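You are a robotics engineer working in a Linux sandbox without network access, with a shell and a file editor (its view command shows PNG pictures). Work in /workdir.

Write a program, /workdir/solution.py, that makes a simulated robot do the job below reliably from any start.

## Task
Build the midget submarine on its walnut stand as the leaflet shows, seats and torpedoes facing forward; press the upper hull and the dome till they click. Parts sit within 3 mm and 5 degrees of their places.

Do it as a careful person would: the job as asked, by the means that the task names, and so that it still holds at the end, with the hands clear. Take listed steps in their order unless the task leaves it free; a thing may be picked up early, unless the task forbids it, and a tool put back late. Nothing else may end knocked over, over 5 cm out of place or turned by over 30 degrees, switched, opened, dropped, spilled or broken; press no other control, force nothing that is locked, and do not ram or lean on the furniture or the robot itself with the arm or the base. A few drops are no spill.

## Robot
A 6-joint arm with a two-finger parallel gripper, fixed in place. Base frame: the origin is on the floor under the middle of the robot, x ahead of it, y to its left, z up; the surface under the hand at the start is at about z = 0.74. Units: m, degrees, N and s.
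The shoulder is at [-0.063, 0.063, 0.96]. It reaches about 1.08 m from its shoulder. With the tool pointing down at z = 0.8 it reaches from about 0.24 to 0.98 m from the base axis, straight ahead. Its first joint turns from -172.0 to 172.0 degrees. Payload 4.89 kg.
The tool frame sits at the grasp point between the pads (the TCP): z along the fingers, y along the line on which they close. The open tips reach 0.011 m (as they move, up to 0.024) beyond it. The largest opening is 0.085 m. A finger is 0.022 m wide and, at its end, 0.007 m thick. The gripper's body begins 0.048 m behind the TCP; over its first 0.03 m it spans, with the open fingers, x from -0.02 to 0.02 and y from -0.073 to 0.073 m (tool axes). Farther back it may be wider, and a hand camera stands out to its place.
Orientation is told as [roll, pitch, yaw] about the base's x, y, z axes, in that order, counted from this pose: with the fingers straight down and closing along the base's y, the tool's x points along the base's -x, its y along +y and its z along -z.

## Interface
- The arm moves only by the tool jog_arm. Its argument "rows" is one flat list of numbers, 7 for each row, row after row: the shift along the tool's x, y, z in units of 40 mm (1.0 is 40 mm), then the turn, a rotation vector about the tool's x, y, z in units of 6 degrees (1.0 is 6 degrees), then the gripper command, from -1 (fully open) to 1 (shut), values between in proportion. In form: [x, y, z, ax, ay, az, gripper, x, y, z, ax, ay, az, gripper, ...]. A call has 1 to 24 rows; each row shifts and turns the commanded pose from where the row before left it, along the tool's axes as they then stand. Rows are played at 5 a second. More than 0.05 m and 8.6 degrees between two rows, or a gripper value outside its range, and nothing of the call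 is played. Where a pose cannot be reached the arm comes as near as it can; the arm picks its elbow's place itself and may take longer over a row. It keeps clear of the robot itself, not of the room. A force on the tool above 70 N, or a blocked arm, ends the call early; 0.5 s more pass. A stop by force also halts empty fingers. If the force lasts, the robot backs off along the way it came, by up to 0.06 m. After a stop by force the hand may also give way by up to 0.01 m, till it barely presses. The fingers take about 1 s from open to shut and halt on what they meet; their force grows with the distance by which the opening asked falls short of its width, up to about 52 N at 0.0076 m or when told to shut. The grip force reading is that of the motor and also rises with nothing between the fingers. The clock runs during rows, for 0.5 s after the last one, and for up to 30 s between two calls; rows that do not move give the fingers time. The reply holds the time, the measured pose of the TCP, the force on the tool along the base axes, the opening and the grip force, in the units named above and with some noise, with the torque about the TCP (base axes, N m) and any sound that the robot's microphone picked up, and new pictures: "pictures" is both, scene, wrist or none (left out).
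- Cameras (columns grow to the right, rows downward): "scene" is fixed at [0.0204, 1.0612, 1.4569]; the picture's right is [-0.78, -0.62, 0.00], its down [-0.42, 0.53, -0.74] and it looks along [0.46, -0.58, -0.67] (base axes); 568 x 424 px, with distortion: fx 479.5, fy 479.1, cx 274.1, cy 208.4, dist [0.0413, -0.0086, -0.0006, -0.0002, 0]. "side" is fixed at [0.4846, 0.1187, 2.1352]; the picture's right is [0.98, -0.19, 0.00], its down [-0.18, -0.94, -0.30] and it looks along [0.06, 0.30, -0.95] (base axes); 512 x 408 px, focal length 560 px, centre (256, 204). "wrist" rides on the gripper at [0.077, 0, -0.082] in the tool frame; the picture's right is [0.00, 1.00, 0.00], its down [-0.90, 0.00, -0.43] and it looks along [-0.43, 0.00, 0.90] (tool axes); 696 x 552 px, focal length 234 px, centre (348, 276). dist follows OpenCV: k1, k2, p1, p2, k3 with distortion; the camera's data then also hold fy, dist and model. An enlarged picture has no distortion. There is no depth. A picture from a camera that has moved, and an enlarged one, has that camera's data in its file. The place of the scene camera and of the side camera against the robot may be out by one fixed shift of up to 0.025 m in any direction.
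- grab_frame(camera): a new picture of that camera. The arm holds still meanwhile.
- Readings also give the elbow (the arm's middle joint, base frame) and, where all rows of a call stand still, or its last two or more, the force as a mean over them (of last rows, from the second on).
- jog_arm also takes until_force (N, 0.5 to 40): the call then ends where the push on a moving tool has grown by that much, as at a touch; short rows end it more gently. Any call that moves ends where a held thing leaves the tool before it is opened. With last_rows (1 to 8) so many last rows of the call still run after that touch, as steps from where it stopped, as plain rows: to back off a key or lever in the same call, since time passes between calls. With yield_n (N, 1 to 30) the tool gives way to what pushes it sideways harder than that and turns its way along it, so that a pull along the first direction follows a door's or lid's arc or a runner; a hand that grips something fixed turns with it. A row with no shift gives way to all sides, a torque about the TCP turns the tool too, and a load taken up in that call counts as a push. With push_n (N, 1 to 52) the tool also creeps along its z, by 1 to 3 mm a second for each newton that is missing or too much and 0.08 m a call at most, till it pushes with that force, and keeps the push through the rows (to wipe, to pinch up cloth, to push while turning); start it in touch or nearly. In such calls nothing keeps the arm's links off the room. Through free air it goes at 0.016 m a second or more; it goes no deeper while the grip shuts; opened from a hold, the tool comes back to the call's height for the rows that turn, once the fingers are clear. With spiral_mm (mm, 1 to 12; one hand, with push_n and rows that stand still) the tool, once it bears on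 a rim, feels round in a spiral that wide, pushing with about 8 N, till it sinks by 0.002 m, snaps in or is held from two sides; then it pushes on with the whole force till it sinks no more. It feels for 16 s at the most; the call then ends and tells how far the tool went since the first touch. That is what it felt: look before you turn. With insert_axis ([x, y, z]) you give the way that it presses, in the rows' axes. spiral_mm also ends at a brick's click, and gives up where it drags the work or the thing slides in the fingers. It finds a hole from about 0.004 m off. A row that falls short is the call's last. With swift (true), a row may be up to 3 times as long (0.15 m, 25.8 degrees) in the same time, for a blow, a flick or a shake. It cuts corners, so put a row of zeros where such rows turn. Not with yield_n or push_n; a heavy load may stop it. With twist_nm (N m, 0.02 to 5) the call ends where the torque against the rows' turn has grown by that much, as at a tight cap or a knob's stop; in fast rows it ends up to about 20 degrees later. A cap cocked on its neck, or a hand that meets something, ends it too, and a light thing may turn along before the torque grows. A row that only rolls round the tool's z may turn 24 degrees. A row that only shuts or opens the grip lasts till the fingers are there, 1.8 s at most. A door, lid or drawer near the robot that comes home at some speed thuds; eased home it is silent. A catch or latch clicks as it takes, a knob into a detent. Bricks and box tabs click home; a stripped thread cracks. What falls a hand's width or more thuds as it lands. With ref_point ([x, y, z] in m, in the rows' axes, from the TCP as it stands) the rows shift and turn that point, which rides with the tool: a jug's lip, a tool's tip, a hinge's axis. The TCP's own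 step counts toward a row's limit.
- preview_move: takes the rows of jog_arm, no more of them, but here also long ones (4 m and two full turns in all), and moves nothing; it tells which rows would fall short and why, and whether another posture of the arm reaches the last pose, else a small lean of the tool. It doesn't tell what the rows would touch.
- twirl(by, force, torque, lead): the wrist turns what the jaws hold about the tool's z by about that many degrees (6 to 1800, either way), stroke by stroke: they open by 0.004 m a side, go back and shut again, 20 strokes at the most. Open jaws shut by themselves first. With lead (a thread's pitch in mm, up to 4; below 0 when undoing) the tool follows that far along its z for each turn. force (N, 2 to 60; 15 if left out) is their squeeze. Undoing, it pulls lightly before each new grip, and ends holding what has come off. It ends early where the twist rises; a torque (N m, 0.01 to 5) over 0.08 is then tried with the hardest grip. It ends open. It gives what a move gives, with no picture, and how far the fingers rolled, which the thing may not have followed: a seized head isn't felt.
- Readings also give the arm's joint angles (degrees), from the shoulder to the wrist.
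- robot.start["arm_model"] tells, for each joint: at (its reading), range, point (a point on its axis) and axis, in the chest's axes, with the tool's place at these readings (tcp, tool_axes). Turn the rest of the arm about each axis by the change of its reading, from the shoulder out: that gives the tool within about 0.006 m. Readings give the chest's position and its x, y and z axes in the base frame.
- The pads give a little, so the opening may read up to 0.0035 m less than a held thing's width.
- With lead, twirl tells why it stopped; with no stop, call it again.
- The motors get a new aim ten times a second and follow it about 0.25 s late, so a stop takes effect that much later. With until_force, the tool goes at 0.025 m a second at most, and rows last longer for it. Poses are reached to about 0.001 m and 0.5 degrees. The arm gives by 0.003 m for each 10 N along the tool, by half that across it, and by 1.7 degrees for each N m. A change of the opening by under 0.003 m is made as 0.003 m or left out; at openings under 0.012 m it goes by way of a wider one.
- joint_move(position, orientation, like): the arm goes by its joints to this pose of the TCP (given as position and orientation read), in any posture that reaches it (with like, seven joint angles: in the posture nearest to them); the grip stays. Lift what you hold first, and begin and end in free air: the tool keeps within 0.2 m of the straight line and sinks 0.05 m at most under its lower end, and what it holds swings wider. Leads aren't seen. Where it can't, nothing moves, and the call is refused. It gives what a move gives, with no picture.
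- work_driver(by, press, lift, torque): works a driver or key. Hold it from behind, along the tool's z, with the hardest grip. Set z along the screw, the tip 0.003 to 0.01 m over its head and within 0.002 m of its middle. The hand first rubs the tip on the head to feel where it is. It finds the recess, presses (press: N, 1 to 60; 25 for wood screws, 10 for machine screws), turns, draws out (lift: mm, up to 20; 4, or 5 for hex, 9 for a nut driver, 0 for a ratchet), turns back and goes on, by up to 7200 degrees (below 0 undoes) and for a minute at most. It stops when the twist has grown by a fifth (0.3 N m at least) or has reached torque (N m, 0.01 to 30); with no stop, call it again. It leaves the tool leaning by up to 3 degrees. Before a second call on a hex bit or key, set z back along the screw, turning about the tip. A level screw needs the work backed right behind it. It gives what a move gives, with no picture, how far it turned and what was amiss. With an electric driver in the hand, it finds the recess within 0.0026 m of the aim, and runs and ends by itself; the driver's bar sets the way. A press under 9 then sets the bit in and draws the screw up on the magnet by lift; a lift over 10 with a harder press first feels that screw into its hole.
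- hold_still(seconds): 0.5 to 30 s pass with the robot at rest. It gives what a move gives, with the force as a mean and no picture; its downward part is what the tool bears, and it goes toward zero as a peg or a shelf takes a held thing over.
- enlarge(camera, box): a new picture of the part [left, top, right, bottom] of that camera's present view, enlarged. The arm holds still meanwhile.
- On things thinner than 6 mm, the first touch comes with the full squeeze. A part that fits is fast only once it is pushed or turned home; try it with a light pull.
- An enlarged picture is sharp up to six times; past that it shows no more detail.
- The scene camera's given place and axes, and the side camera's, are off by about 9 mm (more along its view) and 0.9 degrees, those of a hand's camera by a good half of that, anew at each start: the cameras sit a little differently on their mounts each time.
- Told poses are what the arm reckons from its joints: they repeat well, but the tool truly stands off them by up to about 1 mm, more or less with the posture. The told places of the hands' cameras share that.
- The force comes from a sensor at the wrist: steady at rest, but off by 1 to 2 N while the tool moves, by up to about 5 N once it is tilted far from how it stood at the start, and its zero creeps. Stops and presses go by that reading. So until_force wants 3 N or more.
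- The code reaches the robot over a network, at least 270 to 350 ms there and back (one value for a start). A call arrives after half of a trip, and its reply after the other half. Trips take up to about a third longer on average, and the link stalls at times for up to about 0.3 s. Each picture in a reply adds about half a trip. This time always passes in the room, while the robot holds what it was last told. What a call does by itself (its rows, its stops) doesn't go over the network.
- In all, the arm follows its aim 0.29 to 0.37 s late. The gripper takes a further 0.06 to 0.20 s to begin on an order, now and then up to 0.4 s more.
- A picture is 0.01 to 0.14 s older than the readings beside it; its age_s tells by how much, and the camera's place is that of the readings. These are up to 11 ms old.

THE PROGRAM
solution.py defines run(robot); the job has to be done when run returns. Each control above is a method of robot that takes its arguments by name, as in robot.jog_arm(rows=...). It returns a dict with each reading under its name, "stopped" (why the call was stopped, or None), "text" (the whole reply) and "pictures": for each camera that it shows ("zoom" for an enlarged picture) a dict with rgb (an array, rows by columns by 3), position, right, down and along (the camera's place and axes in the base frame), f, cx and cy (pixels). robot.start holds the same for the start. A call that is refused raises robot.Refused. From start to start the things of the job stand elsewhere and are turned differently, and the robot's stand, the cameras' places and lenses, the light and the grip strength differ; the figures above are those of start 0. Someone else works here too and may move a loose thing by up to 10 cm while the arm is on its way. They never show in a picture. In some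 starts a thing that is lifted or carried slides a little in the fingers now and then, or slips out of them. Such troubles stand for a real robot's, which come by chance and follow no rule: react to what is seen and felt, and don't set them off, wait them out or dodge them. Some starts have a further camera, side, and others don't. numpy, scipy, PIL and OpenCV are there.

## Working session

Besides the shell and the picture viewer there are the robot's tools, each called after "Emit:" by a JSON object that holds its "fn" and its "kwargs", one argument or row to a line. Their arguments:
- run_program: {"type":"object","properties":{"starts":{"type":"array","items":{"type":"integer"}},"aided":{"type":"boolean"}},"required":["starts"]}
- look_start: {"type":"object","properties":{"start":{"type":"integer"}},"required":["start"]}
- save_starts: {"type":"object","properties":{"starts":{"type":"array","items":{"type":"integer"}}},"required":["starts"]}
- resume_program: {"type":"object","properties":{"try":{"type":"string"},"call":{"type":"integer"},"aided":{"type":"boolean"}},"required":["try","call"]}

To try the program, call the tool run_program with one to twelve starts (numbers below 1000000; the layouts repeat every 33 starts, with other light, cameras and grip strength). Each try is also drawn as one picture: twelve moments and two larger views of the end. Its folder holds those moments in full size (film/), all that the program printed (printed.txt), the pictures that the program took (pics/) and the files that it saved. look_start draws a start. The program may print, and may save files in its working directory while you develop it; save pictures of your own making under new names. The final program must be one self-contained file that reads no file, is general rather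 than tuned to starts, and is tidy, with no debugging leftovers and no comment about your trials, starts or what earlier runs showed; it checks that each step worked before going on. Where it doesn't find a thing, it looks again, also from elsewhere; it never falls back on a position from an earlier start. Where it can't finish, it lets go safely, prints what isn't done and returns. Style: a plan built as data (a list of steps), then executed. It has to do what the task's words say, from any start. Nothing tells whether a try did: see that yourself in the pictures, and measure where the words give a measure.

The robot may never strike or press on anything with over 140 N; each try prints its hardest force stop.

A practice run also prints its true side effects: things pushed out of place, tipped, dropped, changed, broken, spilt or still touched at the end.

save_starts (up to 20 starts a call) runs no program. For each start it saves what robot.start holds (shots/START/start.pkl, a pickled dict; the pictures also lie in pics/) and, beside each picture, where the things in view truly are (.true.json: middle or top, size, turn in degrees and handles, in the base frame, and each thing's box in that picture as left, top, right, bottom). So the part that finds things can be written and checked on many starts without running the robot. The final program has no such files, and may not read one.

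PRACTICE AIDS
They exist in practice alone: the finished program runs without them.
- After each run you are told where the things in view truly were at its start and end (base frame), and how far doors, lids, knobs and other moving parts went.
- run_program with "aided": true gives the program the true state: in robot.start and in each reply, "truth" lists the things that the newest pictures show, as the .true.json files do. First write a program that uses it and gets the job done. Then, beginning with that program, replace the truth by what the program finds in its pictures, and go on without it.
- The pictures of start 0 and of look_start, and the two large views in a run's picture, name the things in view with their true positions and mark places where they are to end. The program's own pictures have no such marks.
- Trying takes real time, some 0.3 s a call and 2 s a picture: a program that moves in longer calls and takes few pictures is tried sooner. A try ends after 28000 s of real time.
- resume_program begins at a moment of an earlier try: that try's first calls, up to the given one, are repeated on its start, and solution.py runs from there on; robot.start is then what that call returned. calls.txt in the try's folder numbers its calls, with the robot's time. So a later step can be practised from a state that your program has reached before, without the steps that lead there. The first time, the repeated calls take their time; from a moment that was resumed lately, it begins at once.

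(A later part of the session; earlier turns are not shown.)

```bash
cd /workdir; cat src/80_scout.py
```

```text
# ---------------------------------------------------------------- looking for things and at them

# Spots on the mat with the heading, slant and rise from which they are seen to calibrate the camera.
CALIBRATION = (((-200, -20), -70, 35, 20), ((0, -30), -145, 30, 20), ((0, 0), -95, 35, 15), ((-280, 20), 0, 15, 10),
               ((0, -60), 0, -5, 5), ((280, 20), 0, 15, 10), ((200, -20), 80, 35, 20), ((0, -30), 140, 30, 20))
# Rows across the mat with their least slant, and the stations along each.
SWEEP = ((-110, 15, (400, 200, 0, -200, -400)), (120, 5, (-400, -200, 0, 200, 400)))
# The parts of the bench, by centre and extent, that are searched one by one for a thing that is hard to find.
TILES = [((x, y), (150, 140)) for x in (-375, -125, 125, 375) for y in (-105, 135)]
HEAP = 125  # how high over the mat a fallen part may lie
SURE = 0.55  # the worth from which a find needs no second thought


def heading_of(mat):
    return np.degrees(np.arctan2(mat[1, 1], mat[0, 1]))


def find_mat(arm, camera):
    """Calibrates the camera on the mat and returns the mat's frame; each time it fails, it looks from elsewhere."""
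    views = [View(picture) for picture in arm.robot.start["pictures"].values()]
    for veer in (0, 15, -15, 30):
        with contextlib.suppress(Trouble):
            mat, wide, close = rough_mat(views), [], []
            for spot, heading, slant, rise in CALIBRATION:
                pose = camera.stance(carry(mat, (*spot, 0)), heading_of(mat) + heading + veer, slant, 270, rise)
                if arm.linkage.reaches(pose[None])[0]:
                    arm.move(pose)
                    wide.append(camera.shoot())
                    close.append(camera.shoot((174, 30), 2))
            views += wide
            camera.mount, mat = calibrate(wide, close, mat)
            return mat
    raise Trouble("the camera could not be calibrated on the mat")


class Scout:
    """Keeps the bench's record of things true to what the camera sees."""

    def __init__(self, camera, pilot):
        self.camera, self.pilot, self.bench, self.arm = camera, pilot, pilot.bench, pilot.arm
        self.headings = itertools.cycle((0, 25, -25, 60, -60))
        self.phantoms = []

    def usable(self, poses):
        poses = np.array(poses)
        poses = poses[self.arm.linkage.reaches(poses, 8)]
        return poses[self.pilot.gaps(poses, 30) >= 30] if len(poses) else poses

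    def sweep(self):
        """Pictures of the whole mat and of the table round it, each time from other sides."""
        views, mat, heading = [], self.bench.mat, heading_of(self.bench.mat) + next(self.headings)
        for across, least, stations in SWEEP:
            for along in stations:
                poses = self.usable([self.camera.stance(carry(mat, (along, across, 0)), heading, slant, distance, 15)
                                     for distance in (265, 340) for slant in range(least, 50, 5)])
                if len(poses):
                    self.pilot.travel(poses[0])
                    views += [self.camera.shoot((left, 50), 2) for left in
                              (174 if along < -300 else 348, 174 if along > 300 else 0)]
        return views

    def take_stock(self, focus=None):
        """Looks the bench over, most closely round a focus, and finds anew whatever is not where it was."""
        bench, views = self.bench, [] if focus is None else self.close_ups(padded(focus[None], 70), 3)
        views += self.sweep()
        if bench.leaflet is None:
            bench.leaflet = find_leaflet(views, bench.mat)
            if bench.leaflet:
                bench.add_fixture(bench.leaflet, bench.mat)
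        evidence = [Evidence(view) for view in views]
        for item in evidence if bench.leaflet else ():
            item.cover(bench.leaflet, bench.mat)
        stand, lost = bench.one(STAND), []
        for thing in [thing for thing in bench.things if thing.root is not stand]:
            find = judge(thing.kind, thing.pose, evidence, bench.without(thing))
            if not plausible(find) or find.worth < 0.6 * thing.worth:
                bench.things.remove(thing)
                lost.append(thing)
        if stand:
            self.follow(stand, evidence)
        for thing, item in itertools.product(bench.things, evidence):
            item.explain(thing)
        doubtful = []
        for kind in bench.missing():
            if (thing := self.seek(kind, evidence, lost, focus)) and thing.worth < SURE - 0.1:
                doubtful.append(thing)
        for rest in find_rests(evidence, bench.mat):
            if bench.rest_at(rest.middle) is None:
                bench.add_fixture(rest, np.eye(4))
        if stand := bench.one(STAND):
            self.survey(stand)
        for thing in doubtful:
            for _ in range(3):
                with contextlib.suppress(Trouble):
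                    self.examine(thing)
                if thing in bench.things or not (thing := self.seek(thing.kind, evidence, lost, focus)):
                    break

    def follow(self, stand, evidence):
        """Finds the stand with all that is built on it, in case it was moved."""
        bench, whole = self.bench.without(*stand.family), stand.whole
        find = judge(whole, stand.pose, evidence, bench)
        if not convincing(find):
            find = search(whole, evidence, bench)
        if not plausible(find):
            raise Trouble("the stand is not in sight")
        stand.move(find.pose)

    def finds(self, kind, evidence, lost, focus):
        """Searches for a thing: where it was or belongs, round the focus, on the boat, and all over the bench."""
        bench, stand = self.bench, self.bench.one(STAND)
        yield search(kind, evidence, bench)
        guesses = [thing.pose for thing in lost if thing.kind is kind]
        if kind is PERISCOPE:
            guesses += [shift(*rest.middle[:2], bench.mat[2, 3]) for rest in find_rests(evidence, bench.mat)]
        for step in PLAN:
            if step.kind is kind and (carrier := bench.one(step.carrier)) and not carrier.bears(step.place):
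                guesses.append(carrier.pose @ shift(step.place))
        for guess in guesses:
            yield judge(kind, guess, evidence, bench, (5, 3, 2, 1.2, 0.7))
        heaps = [] if focus is None else [(focus, (40, 40, HEAP)), (focus, (100, 100, HEAP))]
        if stand and focus is not None:
            heaps += [(carry(stand.pose, (x, 35, 0)), (110, 90, HEAP)) for x in (-100, 90)]
        for centre, extent in heaps:
            yield search(kind, evidence, bench, carry(inverse(bench.mat), centre)[:2], extent)
        for tile in TILES:
            yield search(kind, evidence, bench, *tile)

    def seek(self, kind, evidence, lost, focus):
        """Puts the best find of a kind on record, if there is one; those far off the mat count for less.

        Finds that did not bear a closer look are passed over, till nothing else is left.
        """
        def rank(find):
            middle = carry(inverse(bench.mat) @ find.pose, kind.shape.middle)
            return find.worth - 0.003 * max((np.abs(middle[:2]) - MAT[:2]).max() - 30, 0)

        bench, best = self.bench, None
        fresh = [item.without([thing for thing in self.phantoms if thing.kind is kind]) for item in evidence]
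        for find in self.finds(kind, fresh, lost, focus):
            best = max(best or find, find, key=rank)
            if rank(best) > SURE:
                break
        if not plausible(best):
            self.phantoms = [thing for thing in self.phantoms if thing.kind is not kind]
            return None
        thing = Thing(kind, kind.nearest_twin(best.pose, bench.mat), best.worth)
        bench.things.append(thing)
        for item in evidence:
            item.explain(thing)
        return thing

    def stances(self, points, count, *left_out):
        """Tool poses from which some points are in plain sight, each from another side."""
        target = (points.min(0) + points.max(0)) / 2
        distance = 150 + 0.6 * np.linalg.norm(points - target, axis=1).max()
        poses = self.usable([self.camera.stance(target, heading, slant, distance + extra, np.clip(35 - slant, 0, 20))
                             for heading in range(0, 360, 20) for slant in (20, 38, 55) for extra in (0, 50, 110)])
        if not len(poses):
            raise Trouble("there is no place to look from")
        near = [(shape, pose) for shape, pose in self.bench.blockers(*left_out)
                if np.linalg.norm(carry(pose, shape.middle) - target) < shape.radius + 150]
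        sights = (poses @ self.camera.mount)[:, :3, 3] - target
        worth = np.array([1.5 * np.mean(~hidden(points, target + sight, near)) - np.linalg.norm(sight) / 300
                          - abs(angle(sight, Z) - 42) / 100 for sight in sights])
        chosen, here, sides = [], self.arm.pose, unit(sights[:, :2])
        for _ in range(count):
            spread = np.min([np.minimum(np.linalg.norm(sides - sides[k], axis=1), 1.35) for k in chosen] or [0], axis=0)
            joints = self.arm.linkage.solve(np.r_[[here], poses])[0]
            chosen.append(np.argmax(worth + spread - np.abs(joints[1:] - joints[0]).max(1) / 600))
            here = poses[chosen[-1]]
        return poses[chosen]

    def close_ups(self, points, count, *left_out):
        views = []
        self.pilot.open_hand()
        for pose in self.stances(points, count, *left_out):
            self.pilot.travel(pose)
            views.append(self.camera.frame_up(padded(points, 14)))
        return views

    def examine(self, thing):
        """Measures a loose thing from close by, and from all round if it is tipped, unclear or has moved."""
        tipped = angle(thing.pose[:3, 2], Z) > 10 and thing.kind.axle is not X
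        for count in (4, 4, 4) if tipped else (2, 4, 4, 4):
            before, views = thing.pose, self.close_ups(thing.points, count, thing)
            find = self.recognise(thing, views)
            pose = lettering_up(find.pose, views) if thing.kind is NAMEPLATE else find.pose
            thing.move(thing.kind.nearest_twin(pose, before))
            if thing.kind.same(pose, before, 10, 181 if count > 2 else 30) and (count > 2 or find.support > 0.55):
                return thing.move(self.measure(thing, views).pose)
        raise Trouble(f"the {thing.kind.name} cannot be made out")

    def recognise(self, thing, views):
        """Finds a loose thing in close-ups of where it was; if it is not there, it is struck from the record."""
        bench, kind = self.bench.without(thing), thing.kind
        evidence = [Evidence(view, bench.things) for view in views]
        find = judge(kind, thing.pose, evidence, bench)
        for extent in ((50, 50), (50, 50, HEAP)):
            if not convincing(find):
                find = search(kind, evidence, bench, carry(inverse(bench.mat), thing.middle)[:2], extent)
        find = disambiguate(kind, find, evidence, bench, thorough=True)
        if not convincing(find):
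            self.bench.things.remove(thing)
            self.phantoms.append(thing)
            raise Trouble(f"the {kind.name} is not where it was")
        return find

    def measure(self, thing, views):
        """Fits a thing freely, from where it is thought to be."""
        return best_fit(thing.kind.shape, thing.pose, views, self.bench.blockers(thing),
                        hops_along(*thing.pose[:3, :3].T), slack=(4, 4, 4, 5, 5, 5))

    def confirm(self, part, place, views):
        """A part's fit: square in its place, unless it clearly lies otherwise. The boat as a whole may heel."""
        square = fit(part.kind.shape, part.kind.nearest_twin(place, part.pose), views, self.bench.blockers(part),
                     (2, 1.5, 1, 0.7), (0.2, 0.2, 0.2, 0.01, 0.01, 0.5))
        odds = -1 if part.kind is LOWER_HULL else 0.22
        free = self.measure(part, views) if square.support < 0.9 - odds else square
        return square if square.support > free.support - odds else free

    def align(self, thing, views):
        """Shifts the stand on the mat till a thing of the assembly, with what is mounted on it, fits the views."""
        found = best_fit(thing.whole.shape, thing.pose, views, self.bench.blockers(*thing.family),
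                         hops_along(*thing.pose[:3, :2].T, lengths=(3,)), slack=(3, 3, 0.01, 0.001, 0.001, 1))
        if found.support < 0.4:
            raise Trouble(f"the {thing.kind.name} is not where it should be")
        thing.root.move(found.pose @ inverse(thing.pose) @ thing.root.pose)

    def survey(self, stand):
        """Measures the stand from all round; it is taken to lie flat on the mat."""
        flat = swing(stand.pose[:3, 2], Z) @ frame(stand.pose[:3, :3])
        stand.move(shift(*stand.pose[:2, 3], self.bench.mat[2, 3]) @ flat)
        self.align(stand, self.close_ups(stand.points, 3, *stand.family))

    def sight(self, thing, points):
        """Places a thing as it lies from where the hand now is: by its own edges, or by all that is joined to it."""
        for subject, room, enough in ((thing, 0, 0.42), (thing.root, 60, 0.34)):
            kind, view = subject.whole if room else thing.kind, self.camera.frame_up(padded(points, room))
            pivot = carry(inverse(subject.pose), points.mean(0))
            found = fit(kind.shape, subject.pose, [view], self.bench.blockers(*subject.family if room else [thing]),
                        (2.5, 1.5, 1, 0.7), (0.6, 0.6, 0.02 if thing.root.kind is STAND else 0.15, 0.001, 0.001, 0.5), pivot=pivot)
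            moved = apart(found.pose @ shift(pivot), subject.pose @ shift(pivot))
            if found.support > enough and found.length > 40 and np.all(np.less(moved, (2.5, 3))):
                return thing.root.move(found.pose @ inverse(subject.pose) @ thing.root.pose)
        raise Trouble(f"the {thing.kind.name} is not where it was")

    def sight_load(self, doubt=0.0):
        """Measures how the load sits between the fingers; tells whether it has slid.

        From one picture, a slide downwards looks much like a shift across. So the load is taken to sit
        as it was gripped, or else to have sunk, or else to have turned too, unless the edges say otherwise.
        """
        arm, kind, guess, closing = self.arm, self.arm.load.kind, self.arm.load_pose, self.arm.pose[:3, 1]
        view = self.camera.frame_up(padded(carry(guess, kind.outermost), 12))
        view.screens.pop()
        down = unit(closing * closing[2] - Z)
        pivot = carry(arm.hold, (0, 0, tip_depth(arm.opening) - 5))
        fitting = dict(shape=kind.shape, guess=guess, views=[view], blockers=(), pivot=pivot, blind=closing)
        sliding = dict(fitting, drift=0.3, axes=np.array([np.cross(closing, down), closing, down]).T)
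        turns = [about(carry(guess, pivot), turn(closing, degrees)) for degrees in (5, -5, 12, -12)]
        fits = (fit(**fitting, reaches=(2.5, 1.5, 1, 0.6), slack=(0.5, 0.5, 0.1, 0.1, 0.5, 0.1), axes=arm.pose[:3, :3]),
                best_fit(**sliding, hops=hops_along(down), slack=(0.03, 0.3, 8, 0.3, 0.5, 0.3)),
                best_fit(**sliding, hops=(hops_along(down) + turns) * 2, slack=(0.03, 0.3, 8, 0.3, 10, 0.3)))
        strayed = np.linalg.norm(carry(fits[0].pose, pivot) - carry(guess, pivot)) > 0.9
        choice = np.argmax([found.support - odds * (1 - doubt) for found, odds in zip(fits, (0.3 * strayed, 0.12, 0.24))])
        if fits[choice].support < (0.35 if choice else 0.25) or not kind.same(fits[choice].pose, guess, 20, 30):
            raise Trouble(f"the {kind.name} has shifted in the fingers")
        arm.hold = inverse(fits[choice].pose) @ arm.pose
        return choice > 0


def lettering_up(pose, views):
    """The nameplate's pose, or that pose upside down if the lettering lies in its lower half."""
    def roughness(pose):
        x, z = np.meshgrid(np.arange(-29, 29, 0.5), np.arange(14.3, 17.5, 0.5))
        strips = [sample(view.shades, view.project(carry(pose, np.stack(
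            [x, 0 * x + 2.04 * np.sign(carry(inverse(pose), view.eye)[1]), z], -1)))) for view in views]
        return np.percentile(np.abs(np.diff(strips, axis=2)).mean(-1), 70, axis=(1, 2)).sum()

    flipped = pose @ half_turn(X, NAMEPLATE.shape.middle)
    return flipped if roughness(flipped) > roughness(pose) else pose


def padded(points, by):
    return (points[:, None] + by * np.r_[np.eye(3), -np.eye(3)]).reshape(-1, 3)


def plausible(find):
    return find.worth > 0.1


def convincing(find):
    return find.worth > 0.15 and find.support > 0.4
```

```bash
cd /workdir; cat src/85_hands.py src/90_build.py
```

```text
# ---------------------------------------------------------------- taking and placing

HOVER = 32.0
SQUEEZE = 8.0
TOUCH = 5.0
PULL = 8.0
TRIES = [0.55 * np.sqrt(k) * np.array([np.cos(2.4 * k), np.sin(2.4 * k), 0]) for k in range(12)]
# The cradle arms clasp the pillars without any play. So the arms of one side go down beside the pillars
# and bear on them while the others are lowered: (across, up, roll in degrees) from the first touch.
ROCKING = ((-1, 2.4, 2), (-1, -1.3, 2), (3, -1.3, 2), (3, -2.6, 2), (3, -2.6, -1), (0, -2.6, 0))


class Fitter:
    """Takes parts and puts them in their places."""

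    def __init__(self, scout):
        self.scout, self.pilot, self.bench, self.arm = scout, scout.pilot, scout.bench, scout.arm

    def take(self, thing, plan):
        arm, back = self.arm, shift(0, 0, -HOVER)
        thing.pose, arm.asked = plan.source, plan.opening
        self.pilot.travel(thing.pose @ plan.hold @ back)
        self.scout.sight(thing, padded(thing.points, 10))
        tool = thing.pose @ plan.hold
        arm.settle(tool @ back, tool[:3, 2], np.zeros((1, 3)), min(0.9, (plan.opening - plan.width) / 6))
        if arm.feel(tool, TOUCH, 5):
            raise Trouble("the fingers met something on their way")
        arm.set_opening(plan.width - SQUEEZE)
        if not -2.5 < arm.opening - plan.width < 1.5:
            raise Trouble("the fingers did not close on it")
        off = inverse(tool) @ arm.pose
        self.bench.things.remove(thing)
        arm.load, arm.hold = thing, plan.hold @ shift(off[0, 3], 0, off[2, 3]) @ frame(spin(spin_vector(off) * Y))
        lifts = np.array([shift(0, 0, height) @ arm.aim for height in range(28, 4, -2)])
        if arm.feel(lifts[np.argmax(self.pilot.gaps(lifts, 8).round())], PULL, 4):
            self.let_go(plan.opening)
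            raise Trouble("it is stuck")

    def stand_off(self, tool, way, least):
        """How far back along the way the hand and its load are clear of everything."""
        distances = least + np.arange(0, 60, 3.0)
        poses = np.array([shift(-way * distance) @ tool for distance in distances])
        return distances[np.argmax(np.minimum(self.pilot.gaps(poses, 8), 7.5) + 99 * self.arm.linkage.reaches(poses, 2))]

    def insert(self, step, carrier, local):
        """Feels the load into its place, from a little to one side whenever it lands on the rim.

        A load that twice stops at the same depth in its guide is home, too: it has slid in the fingers.
        """
        arm, corners, stops = self.arm, self.arm.load.kind.outermost, []
        way = carrier.pose[:3, :3] @ step.way
        ahead = corners @ local[:3, :3].T @ step.way
        leading = corners[ahead > ahead.max() - step.depth - 0.5]
        back = shift(-way * self.stand_off(carrier.pose @ local @ arm.hold, way, step.depth + 7))
        self.pilot.travel(back @ carrier.pose @ local @ arm.hold)
        for k, offset in enumerate(TRIES):
            if k % 3 == 0:
                if self.scout.sight_load(k / len(TRIES)):
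                    self.check_hold(carrier.pose @ local, way)
                self.scout.sight(carrier, padded(carry(carrier.pose @ local, corners), 25))
            tool = shift(carry(swing(Z, way), offset)) @ carrier.pose @ local @ arm.hold
            arm.settle(back @ tool, way, carry(inverse(arm.hold), 0.6 * leading + 0.4 * leading.mean(0)),
                       0.35 + np.ptp(leading, axis=0).max() / 1200)
            short = self.seat(step, tool, way)
            if short < (5 if step.click else 2) or any(abs(short - stop) < 0.8 for stop in stops):
                return
            stops += [short] * int(short < min(step.depth - 2.5, 7) and not step.rock)
            if arm.feel(back @ tool, PULL, 4):
                return
        raise Trouble("it does not go into its place")

    def seat(self, step, tool, way):
        """Lowers the load and, if it has entered its guide, pushes it home; returns by how much it stays short."""
        def short(pose):
            return (tool - pose)[:3, 3] @ way

        arm, free = self.arm, self.arm.force
        arm.feel(shift(way * (4 if step.push else -0.5)) @ tool, TOUCH, 1.5)
        if short(arm.pose) > step.depth - 2.5 or not step.push:
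            return short(arm.pose)
        for side in SIDES * 2 if step.rock else ():
            top = short(arm.pose)
            self.rock(step.rock, side)
            if short(arm.press(way, 12, free, 3)) < max(top - 0.6, 1):
                arm.press(way, 28, free, 3)
                return 0.0
        return short(arm.press(way, 9, free, short(arm.pose) + 1.5))

    def rock(self, pivot, side):
        arm, poses = self.arm, [self.arm.aim]
        for across, up, roll in ROCKING:
            goal = arm.load_pose @ shift(0, side * across, up) @ about(pivot, turn(X, side * roll)) @ arm.hold
            poses += arm.line(poses[-1], goal, 0.7, 0.5) + [goal]
        arm.play(poses[1:], rest=1)

    def point_at(self, *spots):
        """Brings the shut fingers over the easiest of some spots; returns the tool's pose that touches it."""
        arm, over = self.arm, shift(0, 0, 12)
        tools = np.array([spot @ turn(Z, yaw) @ frame(DOWN) @ shift(0, 0, -tip_depth(0))
                          for spot in spots for yaw in (0, 90, 180, 270)])
        joints = arm.linkage.solve(np.r_[[arm.pose], tools])[0]
        room = np.minimum(self.pilot.gaps(over @ tools, 10, 2), self.pilot.gaps(shift(0, 0, 4) @ tools, 10, 2) + 6)
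        tool = tools[np.argmax(room + 99 * arm.linkage.reaches(over @ tools) - np.abs(joints[1:] - joints[0]).max(1) / 400)]
        self.pilot.travel(self.pilot.raised(tool, self.bench.top() + 15))
        arm.set_opening(0)
        self.pilot.travel(over @ tool)
        arm.settle(over @ tool, -Z, np.zeros((1, 3)), 0.6)
        return tool

    def click(self, spot):
        """Presses down at a spot till it clicks."""
        arm, tool = self.arm, self.point_at(spot)
        free = arm.force
        if arm.feel(shift(0, 0, -8) @ tool, TOUCH, 1.5):
            arm.press(-Z, 56, free, 8)
        arm.move(shift(0, 0, 25) @ arm.aim, step=12)

    def right(self, hull):
        """Brings a boat that heels over back onto an even keel, by a push on its higher cradle or torpedo."""
        arm, rise = self.arm, hull.pose[2, 1]
        side = np.sign(rise)
        laden = any(side * carry(inverse(hull.pose), rider.middle)[1] > 40 for rider in hull.riders)
        x, y, radius = (10, CRADLE_Y, 9.08) if laden else (60, CRADLE_Y + 11, 1.5)
        axle = hull.pose @ shift(x, side * y, -15.3)
        tool = self.point_at(*(axle @ turn(X, -side * lean) @ shift(0, 0, radius) for lean in (10, 15, 22)))
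        arm.feel(shift(0, 0, -(y + 6) * abs(rise)) @ tool, 20, 1)
        arm.move(arm.aim @ shift(0, 0, -20), step=10)

    def rate_hold(self, poses, way=-Z):
        """What it would cost to set the load into each pose, held as it is."""
        arm = self.arm
        holds = Holds(*map(np.array, ([arm.hold], [arm.opening], [-1.0], [0.0], [0.0])))
        return rate_holds(self.bench, arm.linkage, arm.load, holds, poses, RELEASE, way).cost[:, 0]

    def check_hold(self, goal, way):
        if self.rate_hold(goal[None], way)[0] == np.inf:
            raise Trouble("it has slid too far in the fingers")

    def set_down(self, goal, opening):
        arm, above = self.arm, shift(0, 0, 20)
        self.pilot.travel(above @ goal @ arm.hold)
        with contextlib.suppress(Trouble):
            self.scout.sight_load()
        if not arm.feel(shift(0, 0, -6) @ goal @ arm.hold, 4, 2):
            arm.feel(shift(0, 0, -25) @ arm.aim, 4, 2)
        self.let_go(opening)

    def put_back(self):
        """Lays the load on a free spot or where it was taken from, or else straight down."""
        arm, load, opening = self.arm, self.arm.load, self.arm.opening + 6
        places = lay_bys(self.bench, load, steady_downs(load.kind)) + [load.pose[None]]
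        places += lay_bys(self.bench, load, [-arm.load_pose[2, :3]])
        costs = [np.minimum(self.rate_hold(poses), 99) + 0.3 * k for k, poses in enumerate(places)]
        for k in np.argsort([cost.min() for cost in costs]):
            with contextlib.suppress(Trouble):
                if arm.load:
                    self.set_down(places[k][costs[k].argmin()], opening)
        if arm.load:
            arm.feel(shift(0, 0, -400) @ arm.aim, 4, 5)
            self.let_go(opening)

    def let_go(self, opening):
        arm, thing = self.arm, self.arm.load
        thing.pose, arm.load = arm.load_pose, None
        self.bench.things.append(thing)
        arm.set_opening(opening)
        backs = along_z(np.tile(arm.aim, (9, 1, 1)), -np.linspace(HOVER, 0, 9))
        arm.move(backs[np.argmax(np.r_[arm.linkage.reaches(backs[:-1], 2), True])], step=8)

    def withdraw(self):
        """Empties the hand and takes it out from among the things."""
        arm = self.arm
        if arm.load:
            self.put_back()
        elif self.pilot.gaps(arm.pose[None], 10)[0] < 10:
            arm.set_opening(max(arm.asked, arm.opening + 5))
            arm.feel(arm.aim @ shift(0, 0, -HOVER), 15, 5)


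# ---------------------------------------------------------------- carrying out the plan

TRIES_PER_STEP = 12
TOLERANCE = (2.4, 4.0)
MOST_HEEL = 1.5
SNAGS = (Trouble, ValueError, IndexError, cv2.error)


class Builder:
    """Works through the steps of the plan."""

    def __init__(self, scout):
        self.scout, self.fitter, self.bench, self.arm = scout, Fitter(scout), scout.bench, scout.arm
        self.done, self.clicks_before, self.tries = {}, {}, Counter()
        self.surveyed, self.focus = False, None

    def left(self):
        return [step for step in PLAN if step.label not in self.done]

    def silent(self, step):
        """Whether the step's click is still to be heard."""
        return bool(step.click) and self.arm.clicks == self.clicks_before.setdefault(step.label, self.arm.clicks)

    def build(self):
        """Goes on till the plan is done and reviewed, or one step has failed too often; returns what is not done."""
        while True:
            step = next(iter(self.left()), None)
            label = step.label if step else "last look"
            self.tries[label] += 1
            if self.tries[label] > TRIES_PER_STEP:
                return [step.label for step in self.left()] or [label]
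            try:
                if not self.surveyed:
                    self.fitter.withdraw()
                    self.scout.take_stock(self.focus)
                    self.surveyed = True
                if not step or step.kind is UPPER_HULL or self.tries[label] % 4 == 0:
                    self.review()
                if not step:
                    return [f"the click of the {step.label}" for step in PLAN if self.silent(step)]
                self.advance(step)
            except SNAGS as snag:
                print(f"{label}: {snag}")
                self.surveyed, self.focus = False, np.r_[self.arm.pose[:2, 3], self.bench.mat[2, 3] + 20]

    def advance(self, step):
        """Carries the step's part once: to its place or, if it has to be turned over, to a spot on the mat."""
        bench, fitter = self.bench, self.fitter
        carrier = bench.one(step.carrier)
        loose = [thing for thing in bench.things if thing.kind is step.kind and not thing.carrier]
        if not carrier or not loose:
            raise Trouble(f"the {(step.kind if carrier else step.carrier).name} is not in sight")
        place = carrier.pose @ shift(step.place)
        if step.kind is LOWER_HULL:
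            self.make_room(Thing(LOWER_HULL, place))
        part = min(loose, key=lambda thing: apart(thing.pose, place)[0])
        if not step.kind.same(part.pose, place, 6, 10) or not self.check(step, part, carrier):
            self.scout.examine(part)
            self.clicks_before[step.label] = self.arm.clicks
            goals = np.array([goal for twin in step.kind.twins for goal in variants(step.kind, place @ twin, 2.5)])
            whim = 0.5 * max(self.tries[step.label] - 3, 0)
            plan = plan_carry(bench, self.arm.linkage, part, goals, place[:3, :3] @ step.way, whim)
            local = inverse(carrier.pose) @ plan.goal
            fitter.take(part, plan)
            if not plan.final:
                return fitter.set_down(plan.goal, plan.release)
            fitter.insert(step, carrier, local)
            fitter.let_go(plan.release)
        if self.silent(step):
            fitter.click(carrier.pose @ shift(step.place) @ shift(step.click))
            self.tries[step.label, "press"] += 1
        if not self.check(step, part, carrier):
            raise Trouble("it does not sit in its place")
        if self.silent(step) and self.tries[step.label, "press"] < 3:
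            raise Trouble("it has not clicked")
        part.carrier, self.done[step.label] = carrier, part
        carrier.riders.append(part)

    def make_room(self, hull):
        """Carries the loose parts aside that would be hard to get at under the hull."""
        def cost(part):
            return rate_holds(bench, linkage, part, holds_of(part.kind), np.array(variants(part.kind, part.pose)), PICK).cost.min()

        bench, linkage = self.bench, self.arm.linkage
        for part in [thing for thing in bench.things if thing.kind.small and not thing.carrier]:
            if LOWER_HULL.shape.clearance(carry(inverse(hull.pose), part.points), 70).min() < 70:
                bench.things.append(hull)
                hampered = cost(part)
                bench.things.remove(hull)
                if hampered > cost(part) + 1.2:
                    self.scout.examine(part)
                    spots = lay_bys(bench, part, [-part.pose[2, :3], *steady_downs(part.kind)])
                    plan = plan_carry(bench, linkage, part, spots[self.tries[LOWER_HULL.name] % len(spots) - 1], -Z)
                    self.fitter.take(part, plan)
                    self.fitter.set_down(plan.goal, plan.release)

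    def sits(self, step, part, carrier, views):
        """Whether the views show the part in its place."""
        place = carrier.pose @ shift(step.place)
        found = self.scout.confirm(part, place, views)
        if found.support > 0.4 and found.length > 25:
            part.move(found.pose)
            return step.kind.same(part.pose, place, *TOLERANCE)
        return False

    def check(self, step, part, carrier):
        """Whether a close look shows the part in its place."""
        views = self.scout.close_ups(padded(part.points, 8), 2, *part.family)
        self.scout.align(carrier, views)
        return self.sits(step, part, carrier, views)

    def review(self):
        """Looks over all that is mounted: rights the boat if it heels, and takes up anew what has left its place."""
        scout, stand, hull = self.scout, self.bench.one(STAND), self.done.get(LOWER_HULL.name)
        if not hull:
            return
        for _ in range(4):
            views = scout.close_ups(np.concatenate([thing.points for thing in stand.family]), 4, *stand.family)
            hull.move(scout.measure(hull, views).pose)
            if abs(90 - angle(hull.pose[:3, 1], Z)) < MOST_HEEL or self.tries["righting"] > 5:
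                break
            self.tries["righting"] += 1
            self.fitter.right(hull)
        shut_in = [step.label for step in PLAN if step.place[2] == POCKET_FLOOR and UPPER_HULL.name in self.done]
        for step in PLAN:
            part = self.done.get(step.label)
            if part and step.kind not in (LOWER_HULL, UPPER_HULL) and step.label not in shut_in:
                pose = part.pose
                in_place = self.sits(step, part, part.carrier, views)
                part.move(pose)
                if not in_place and not self.check(step, part, part.carrier):
                    self.undo(part)
                    raise Trouble(f"the {step.label} has left its place")

    def undo(self, part):
        """Counts a part, and all that was mounted on it, as loose again."""
        part.carrier.riders.remove(part)
        for thing in part.family:
            self.done = {label: other for label, other in self.done.items() if other is not thing}
            thing.carrier, thing.riders = None, []

    def retire(self):
        """Lets go of whatever is held and raises the hand clear of the work."""
        with contextlib.suppress(*SNAGS):
            self.fitter.withdraw()
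            pilot = self.scout.pilot
            pilot.travel(pilot.raised(self.arm.pose, self.bench.mat[2, 3] + 230))


def run(robot):
    arm = Arm(robot)
    camera = Camera(arm)
    try:
        bench = Bench(find_mat(arm, camera))
    except Trouble as trouble:
        print(f"Nothing is done: {trouble}.")
        return
    builder = Builder(Scout(camera, Pilot(arm, bench)))
    left = builder.build()
    builder.retire()
    print(f"Not done: {', '.join(left)}." if left else "The submarine is built.")
```

```bash
cd /workdir; cat solution.py; cat dev/wrap.py; cat dev/ed.py; cat build.sh; cat dev/p.sh; cat dev/t13.py; cat dev/t16.py; cat dev/t17.py
```

```text
import sys; sys.path.insert(0,'/workdir/dev')
from wrap import *
RUN,CALL=None,94
def run(robot):
    tolog(); verbose(); sol.TRIES_PER_STEP=6; sol.SNAGS=(Trouble,)
    try:
        if not RUN: return sol.run(Proxy(robot))
        robot,arm,cam,bench,done=restore(robot,RUN,CALL); scout=Scout(cam,Pilot(arm,bench)); scout.n_stock=1
        b=Builder(scout); b.surveyed=True; b.done={k:bench.things[i] for k,i in (done or {}).items()}; b.clicks_before={k:-1 for k in b.done}
        print('left',b.build()); b.retire()
    except Exception: traceback.print_exc(file=sys.stdout)
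"""dev wrapper: logging proxy, checkpoints"""
import resource,sys,pickle,time,os,traceback; sys.path.insert(0,'/workdir/dev')
import sol
from sol import *
np.set_printoptions(suppress=True,precision=2,linewidth=200)
KINDS={k.name:k for k in INVENTORY}
class Proxy:
    def __init__(s,robot,start=None,n=0):
        s.r=robot; s.start=start or robot.start; s.n=n; s.Refused=robot.Refused; s.verbose=False
    def __getattr__(s,name):
        f=getattr(s.r,name)
        def g(**k):
            rep=f(**k); s.n+=1
            if rep.get('stopped') or s.verbose and name!='enlarge' or 'click' in rep['text'] or 'thud' in rep['text']:
                print('   #%d %s t=%.1f'%(s.n,name,rep['time_s']),{a:b for a,b in k.items() if a!='rows'},len(k.get('rows',[]))//7,np.array(rep['position'])*1000,rep['orientation'],'F',rep['wrist_force'],'M',rep['moment'],'op',rep['opening'],rep['finger_force'],'|',rep['stopped'],[l for l in rep['text'].split('\n') if 'click' in l or 'thud' in l],[k for k in rep if k not in s.start and k not in ('text','stopped','mean force')] if 'click' in rep['text'] else '')
            odd=[l for l in rep['text'].split('\n') if l.split(':')[0] not in USUAL and not l.startswith(('stopped','joints allow'))]
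            if odd and name=='jog_arm': print('   #%d ODD'%s.n,odd,[k for k in rep if k not in s.start and k not in USUAL])
            return rep
        return g
USUAL={'time_s','position','orientation','wrist_force','mean force','moment','opening','finger_force','joint angles','elbow','chest position','chest axes','',"joints allow a turn about the tool's z of"}
SHOTS=[]
_shoot=Camera.shoot
def shoot(self,*a,**k):
    v=_shoot(self,*a,**k); v.n=self.arm.robot.n
    with open('shots.pkl','ab') as f: pickle.dump(dict(n=v.n,f=v.f,centre=v.centre,tool=v.tool,opening=self.arm.opening,load=self.arm.load and (self.arm.load.kind.name,self.arm.load_pose),mount=self.mount,cast=v.cast),f)
    return v
Camera.shoot=shoot
def dump_bench(b):
    ix={id(t):i for i,t in enumerate(b.things)}
    return dict(mat=b.mat,things=[(t.kind.name,t.pose,t.carrier is not None,[ix[id(r)] for r in t.riders]) for t in b.things],worth=[t.worth for t in b.things],
        fixtures=[(f.kind.shape.solids,f.pose) for f in b.fixtures[1:]],leaflet=b.leaflet and b.leaflet.solids)
def load_bench(d):
    b=Bench(d['mat']); b.things=[Thing(KINDS[n],p) for n,p,_,_ in d['things']]
    for t,(_,_,m,r) in zip(b.things,d['things']): t.riders=[b.things[i] for i in r]; [setattr(q,'carrier',t) for q in t.riders]
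    for t,w in zip(b.things,d.get('worth',[])): t.worth=w
    for so,p in d['fixtures']: b.add_fixture(Shape(so),p)
    b.leaflet=d['leaflet'] and Shape(d['leaflet'])
    return b
def checkpoint(robot,cam,bench,extra=None,tag=''):
    if not os.path.exists('start.pkl'): pickle.dump(robot.start,open('start.pkl','wb'))
    pickle.dump(dict(n=robot.n,mount=cam.mount,bench=dump_bench(bench),asked=cam.arm.asked,extra=extra),open('ck%d.pkl'%robot.n,'wb'))
    print('== checkpoint',robot.n,tag,'t=%.0f cpu=%.0f mem=%d'%(cam.arm.reply['time_s'],time.process_time(),resource.getrusage(0).ru_maxrss/1024))
def restore(robot,run,n):
    d=pickle.load(open(f'/workdir/runs/{run}/ck{n}.pkl','rb'))
    px=Proxy(robot,pickle.load(open(f'/workdir/runs/{run}/start.pkl','rb')),n)
    arm=Arm(px); arm.note(robot.start); arm.aim=arm.pose; arm.asked=d['asked']; cam=Camera(arm); cam.mount=d['mount']
    return px,arm,cam,load_bench(d['bench']),d['extra']
def rel(ref,T):
    D=inverse(ref)@T; return 't%s r%s'%(D[:3,3].round(2),np.degrees(spin_vector(D)).round(2))
def show_bench(b):
    for t in b.things: print('  ',t.kind.name,carry(inverse(b.mat),t.middle).round(1),'tilt %.1f'%angle(t.pose[:3,2],Z),'base',t.middle.round(1))
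    print('   rests',[carry(inverse(b.mat),f.middle).round().tolist() for f in b.fixtures[1:]])
def logged(cls,name,fn):
    f=getattr(cls,name); inner=getattr(sol,fn)
    def g(self,*a,**k):
        def fit2(shape,guess,views,*b,**c):
            r=inner(shape,guess,views,*b,**c); kn=next((k.name for k in INVENTORY if k.shape is shape),'whole'); print('    %s %s #%s: %s sup %.2f len %d'%(name,kn,views[-1].n,rel(guess,r.pose),r.support,r.length))
            with open('fits.pkl','ab') as fh: pickle.dump(dict(name=name,kind=kn,guess=guess,pose=r.pose,views=[v.n for v in views],bench=[(t.kind.name,t.pose) for t in self.bench.things]),fh)
            return r
        setattr(sol,fn,fit2)
        try: return f(self,*a,**k)
        finally: setattr(sol,fn,inner)
    setattr(cls,name,g)
for n,fn in (('sight','fit'),('measure','best_fit'),('align','best_fit')): logged(Scout,n,fn)
_cf=Scout.confirm
def cf(self,part,place,views):
    f0=sol.fit; out=[]
    def f(*a,**k):
        r=f0(*a,**k)
        if not out: out.append(r); print('    square %s #%s: %s sup %.2f len %d'%(part.kind.name,views[-1].n,rel(a[1],r.pose),r.support,r.length))
        return r
    sol.fit=f
    try: r=_cf(self,part,place,views)
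    finally: sol.fit=f0
    with open('fits.pkl','ab') as fh: pickle.dump(dict(name='confirm',kind=part.kind.name,guess=place,pose=r.pose,views=[v.n for v in views],bench=[(t.kind.name,t.pose) for t in self.bench.things]),fh)
    print('  RESULT',part.kind.name,'square' if r is out[0] else 'FREE',rel(place,part.kind.nearest_twin(r.pose,place)),'%.2f/%d'%(r.support,r.length)); return r
Scout.confirm=cf
_sl=Scout.sight_load
def sl(self,*x):
    a=self.arm; g=a.load_pose; out=[]; f0,b0=sol.fit,sol.best_fit
    def f(*x,**k):
        r=f0(*x,**k)
        if not out: out.append(r)
        return r
    def b(*x,**k): r=b0(*x,**k); out.append(r); return r
    sol.fit,sol.best_fit=f,b; slid=None
    try: slid=_sl(self,*x); return slid
    finally:
        sol.fit,sol.best_fit=f0,b0; print('    %s #%d'%('SLID '+rel(g,a.load_pose) if slid else 'load',a.robot.n),*['%s %.2f/%d |'%(rel(g,r.pose),r.support,r.length) for r in out])
        with open('fits.pkl','ab') as fh: pickle.dump(dict(name='load',kind=a.load.kind.name,guess=g,pose=a.load_pose,views=[a.robot.n]),fh)
Scout.sight_load=sl
_seek=Scout.seek
def seek(self,kind,*ev):
    t=_seek(self,kind,*ev)
    if getattr(self,'n_stock',0)>1 or not t or t.worth<.45: print('    seek',kind.name,t and '%.2f %s tilt %d'%(t.worth,carry(inverse(self.bench.mat),t.middle).round(),angle(t.pose[:3,2],Z)))
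    return t
Scout.seek=seek
_ts=Scout.take_stock
def ts(self,*a): self.n_stock=getattr(self,'n_stock',0)+1; _ts(self,*a); print('  stock taken t=%.0f cpu=%.0f'%(self.arm.reply['time_s'],time.process_time()))
Scout.take_stock=ts
def tolog(): sys.stdout=open('log.txt','w',buffering=1)
def verbose():
    """logs takes, seats, presses, results; checkpoints after each step"""
    take,seat,press,check,rock,play=Fitter.take,Fitter.seat,Arm.press,Builder.check,Fitter.rock,Arm.play
    def take2(s,thing,plan):
        print('TAKE',thing.kind.name,'final %d cost %.1f w %.1f open %d/%d tilt %d>%d'%(plan.final,plan.cost,plan.width,plan.opening,plan.release,angle((plan.source@plan.hold)[:3,2],-Z),angle((plan.goal@plan.hold)[:3,2],-Z)),'tip',carry(plan.hold,(0,0,tip_depth(plan.width))).round(1),'axis',plan.hold[:3,1].round(),'#%d t=%.0f'%(s.arm.robot.n,s.arm.reply['time_s']))
        take(s,thing,plan); print('    held: op %.1f f %s'%(s.arm.opening,s.arm.reply['finger_force']))
    def seat2(s,step,tool,way):
        g=tool@inverse(s.arm.hold); s.goal=g; r=seat(s,step,tool,way); print('  in %.1f'%r,rel(g,s.arm.load_pose),'#%d'%s.arm.robot.n); return r
    def rock2(s,*a): rock(s,*a); print('  rocked',rel(s.goal,s.arm.load_pose))
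    def press2(s,way,force,free,reach):
        out=[]; p0=s.pose
        def play2(*a,**k): r=play(s,*a,**k); out.append('%.1f:%.0f'%((s.pose-p0)[:3,3]@way,(free-s.force)@way)); return r
        s.play=play2
        try: return press(s,way,force,free,reach)
        finally: del s.play; print('  press',force,' '.join(out))
    right=Fitter.right
    def right2(s,hull): print('RIGHTING %.1f'%(90-angle(hull.pose[:3,1],Z))); right(s,hull); print('  force',s.arm.force)
    Fitter.right=right2
    adv=Builder.advance
    def adv2(s,step,*a):
        checkpoint(s.arm.robot,s.scout.camera,s.bench,{k:s.bench.things.index(t) for k,t in s.done.items()},'before '+step.label); adv(s,step,*a)
    Builder.advance=adv2
    Fitter.take,Fitter.seat,Arm.press,Fitter.rock=take2,seat2,press2,rock2
def sub(fn,a,b,n=1):
    fn='/workdir/'+fn; s=open(fn).read(); assert a in s,(fn,a); open(fn,'w').write(s.replace(a,b) if n==0 else s.replace(a,b,n))
def cut(fn,a,b,new):
    """replace from marker a up to (not including) marker b; b=None: to the end"""
    fn='/workdir/'+fn; s=open(fn).read(); i=s.index(a); j=len(s) if b is None else s.index(b,i+1); open(fn,'w').write(s[:i]+new+s[j:])
#!/bin/bash
# concatenates src into dev/sol.py (for development) 
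cd /workdir; cat src/*.py > dev/sol.py
#!/bin/bash
# print a run's log without the noise; third argument: further pattern to leave out
d=$(ls -d /workdir/runs/${1}); sed 's/the force on the tool changed by.*got//' $d/log.txt | grep -v "stopped in row [0-9]*:  \[\]" | grep -Ev "${3:-xxxxx}" | sed -E 's/\[ +/[/g; s/ +\]/]/g; s/([0-9.]) +/\1 /g' | cut -c1-${2:-200}
from t10 import *
import resource
def mem(): return resource.getrusage(0).ru_maxrss//1024
print('base',mem())
run='028_start3326'; S=Shots(run); sc=scout_at(run,102); ns=sorted(S.meta); print(ns,mem())
sc.bench.things=[]; sc.bench.fixtures=sc.bench.fixtures[:1]; sc.bench.leaflet=None
sc.sweep=lambda:[S[n] for n in ns if 24<n<55]
sc.survey=lambda s:None
sc.take_stock(); print(mem()); wrap.show_bench(sc.bench)
run='027_start13'; S=Shots(run); f=[f for f in S.fits if f['name']=='measure'][:6]
for q in f:
    sc=scout_at(run,q['views'][-1]); t=min([t for t in sc.bench.things if t.kind.name==q['kind']],key=lambda t:apart(t.pose,q['pose'])[0])
    sc.close_ups=lambda *a:[S[n] for n in q['views']]; t0=time.time()
    try: sc.examine(t); print(q['kind'],rel(q['pose'],t.pose),time.time()-t0,mem())
    except Trouble as e: print(e)
from t10 import *
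import sol,io,contextlib
seed=int(sys.argv[1])
for run in sys.argv[2:]:
    S=Shots(run); sc=scout_at(run,61); ns=[n for n in sorted(S.meta) if 24<n<55]; ref=sc.bench.things
    sol.RANDOM=np.random.default_rng(seed)
    sc.bench.things=[]; sc.bench.fixtures=sc.bench.fixtures[:1]; sc.bench.leaflet=None
    sc.sweep=lambda:[S[n] for n in ns]; sc.survey=sc.examine=lambda s:None
    with contextlib.redirect_stdout(io.StringIO()): sc.take_stock()
    out=[]
    for t in ref:
        c=[q for q in sc.bench.things if q.kind is t.kind]
        if not c: out.append(t.kind.name+' MISSING'); continue
        q=min(c,key=lambda q:np.linalg.norm(q.middle-t.middle))
        if not t.kind.same(q.pose,t.pose,3,12): out.append('%s(%.0fmm %.0fdeg w %.2f vs %.2f)'%(t.kind.name,np.linalg.norm(q.middle-t.middle),apart(t.kind.nearest_twin(q.pose,t.pose),t.pose)[1],q.worth,t.worth))
    print(run[4:],len(ref),"cpu %d"%time.process_time(),"low",[(t.kind.name,round(float(t.worth),2)) for t in sc.bench.things if t.worth<.55],' '.join(out),flush=True)
from kin import *
import sol
arm,bench,d=state('029_start3303',621); fin=bench.one(FIN); print(inverse(bench.mat)@fin.pose)
h=holds_of(FIN); r=rate_holds(bench,arm.linkage,fin,h,fin.pose[None],PICK); print(r.cost.min(),len(h.width))
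for left in (NAMEPLATE,STAND,LOWER_HULL,UPPER_HULL):
    t=bench.one(left); bench.things.remove(t); r=rate_holds(bench,arm.linkage,fin,h,fin.pose[None],PICK); print(left.name,r.cost.min()); bench.things.append(t)
show_bench(bench)
```

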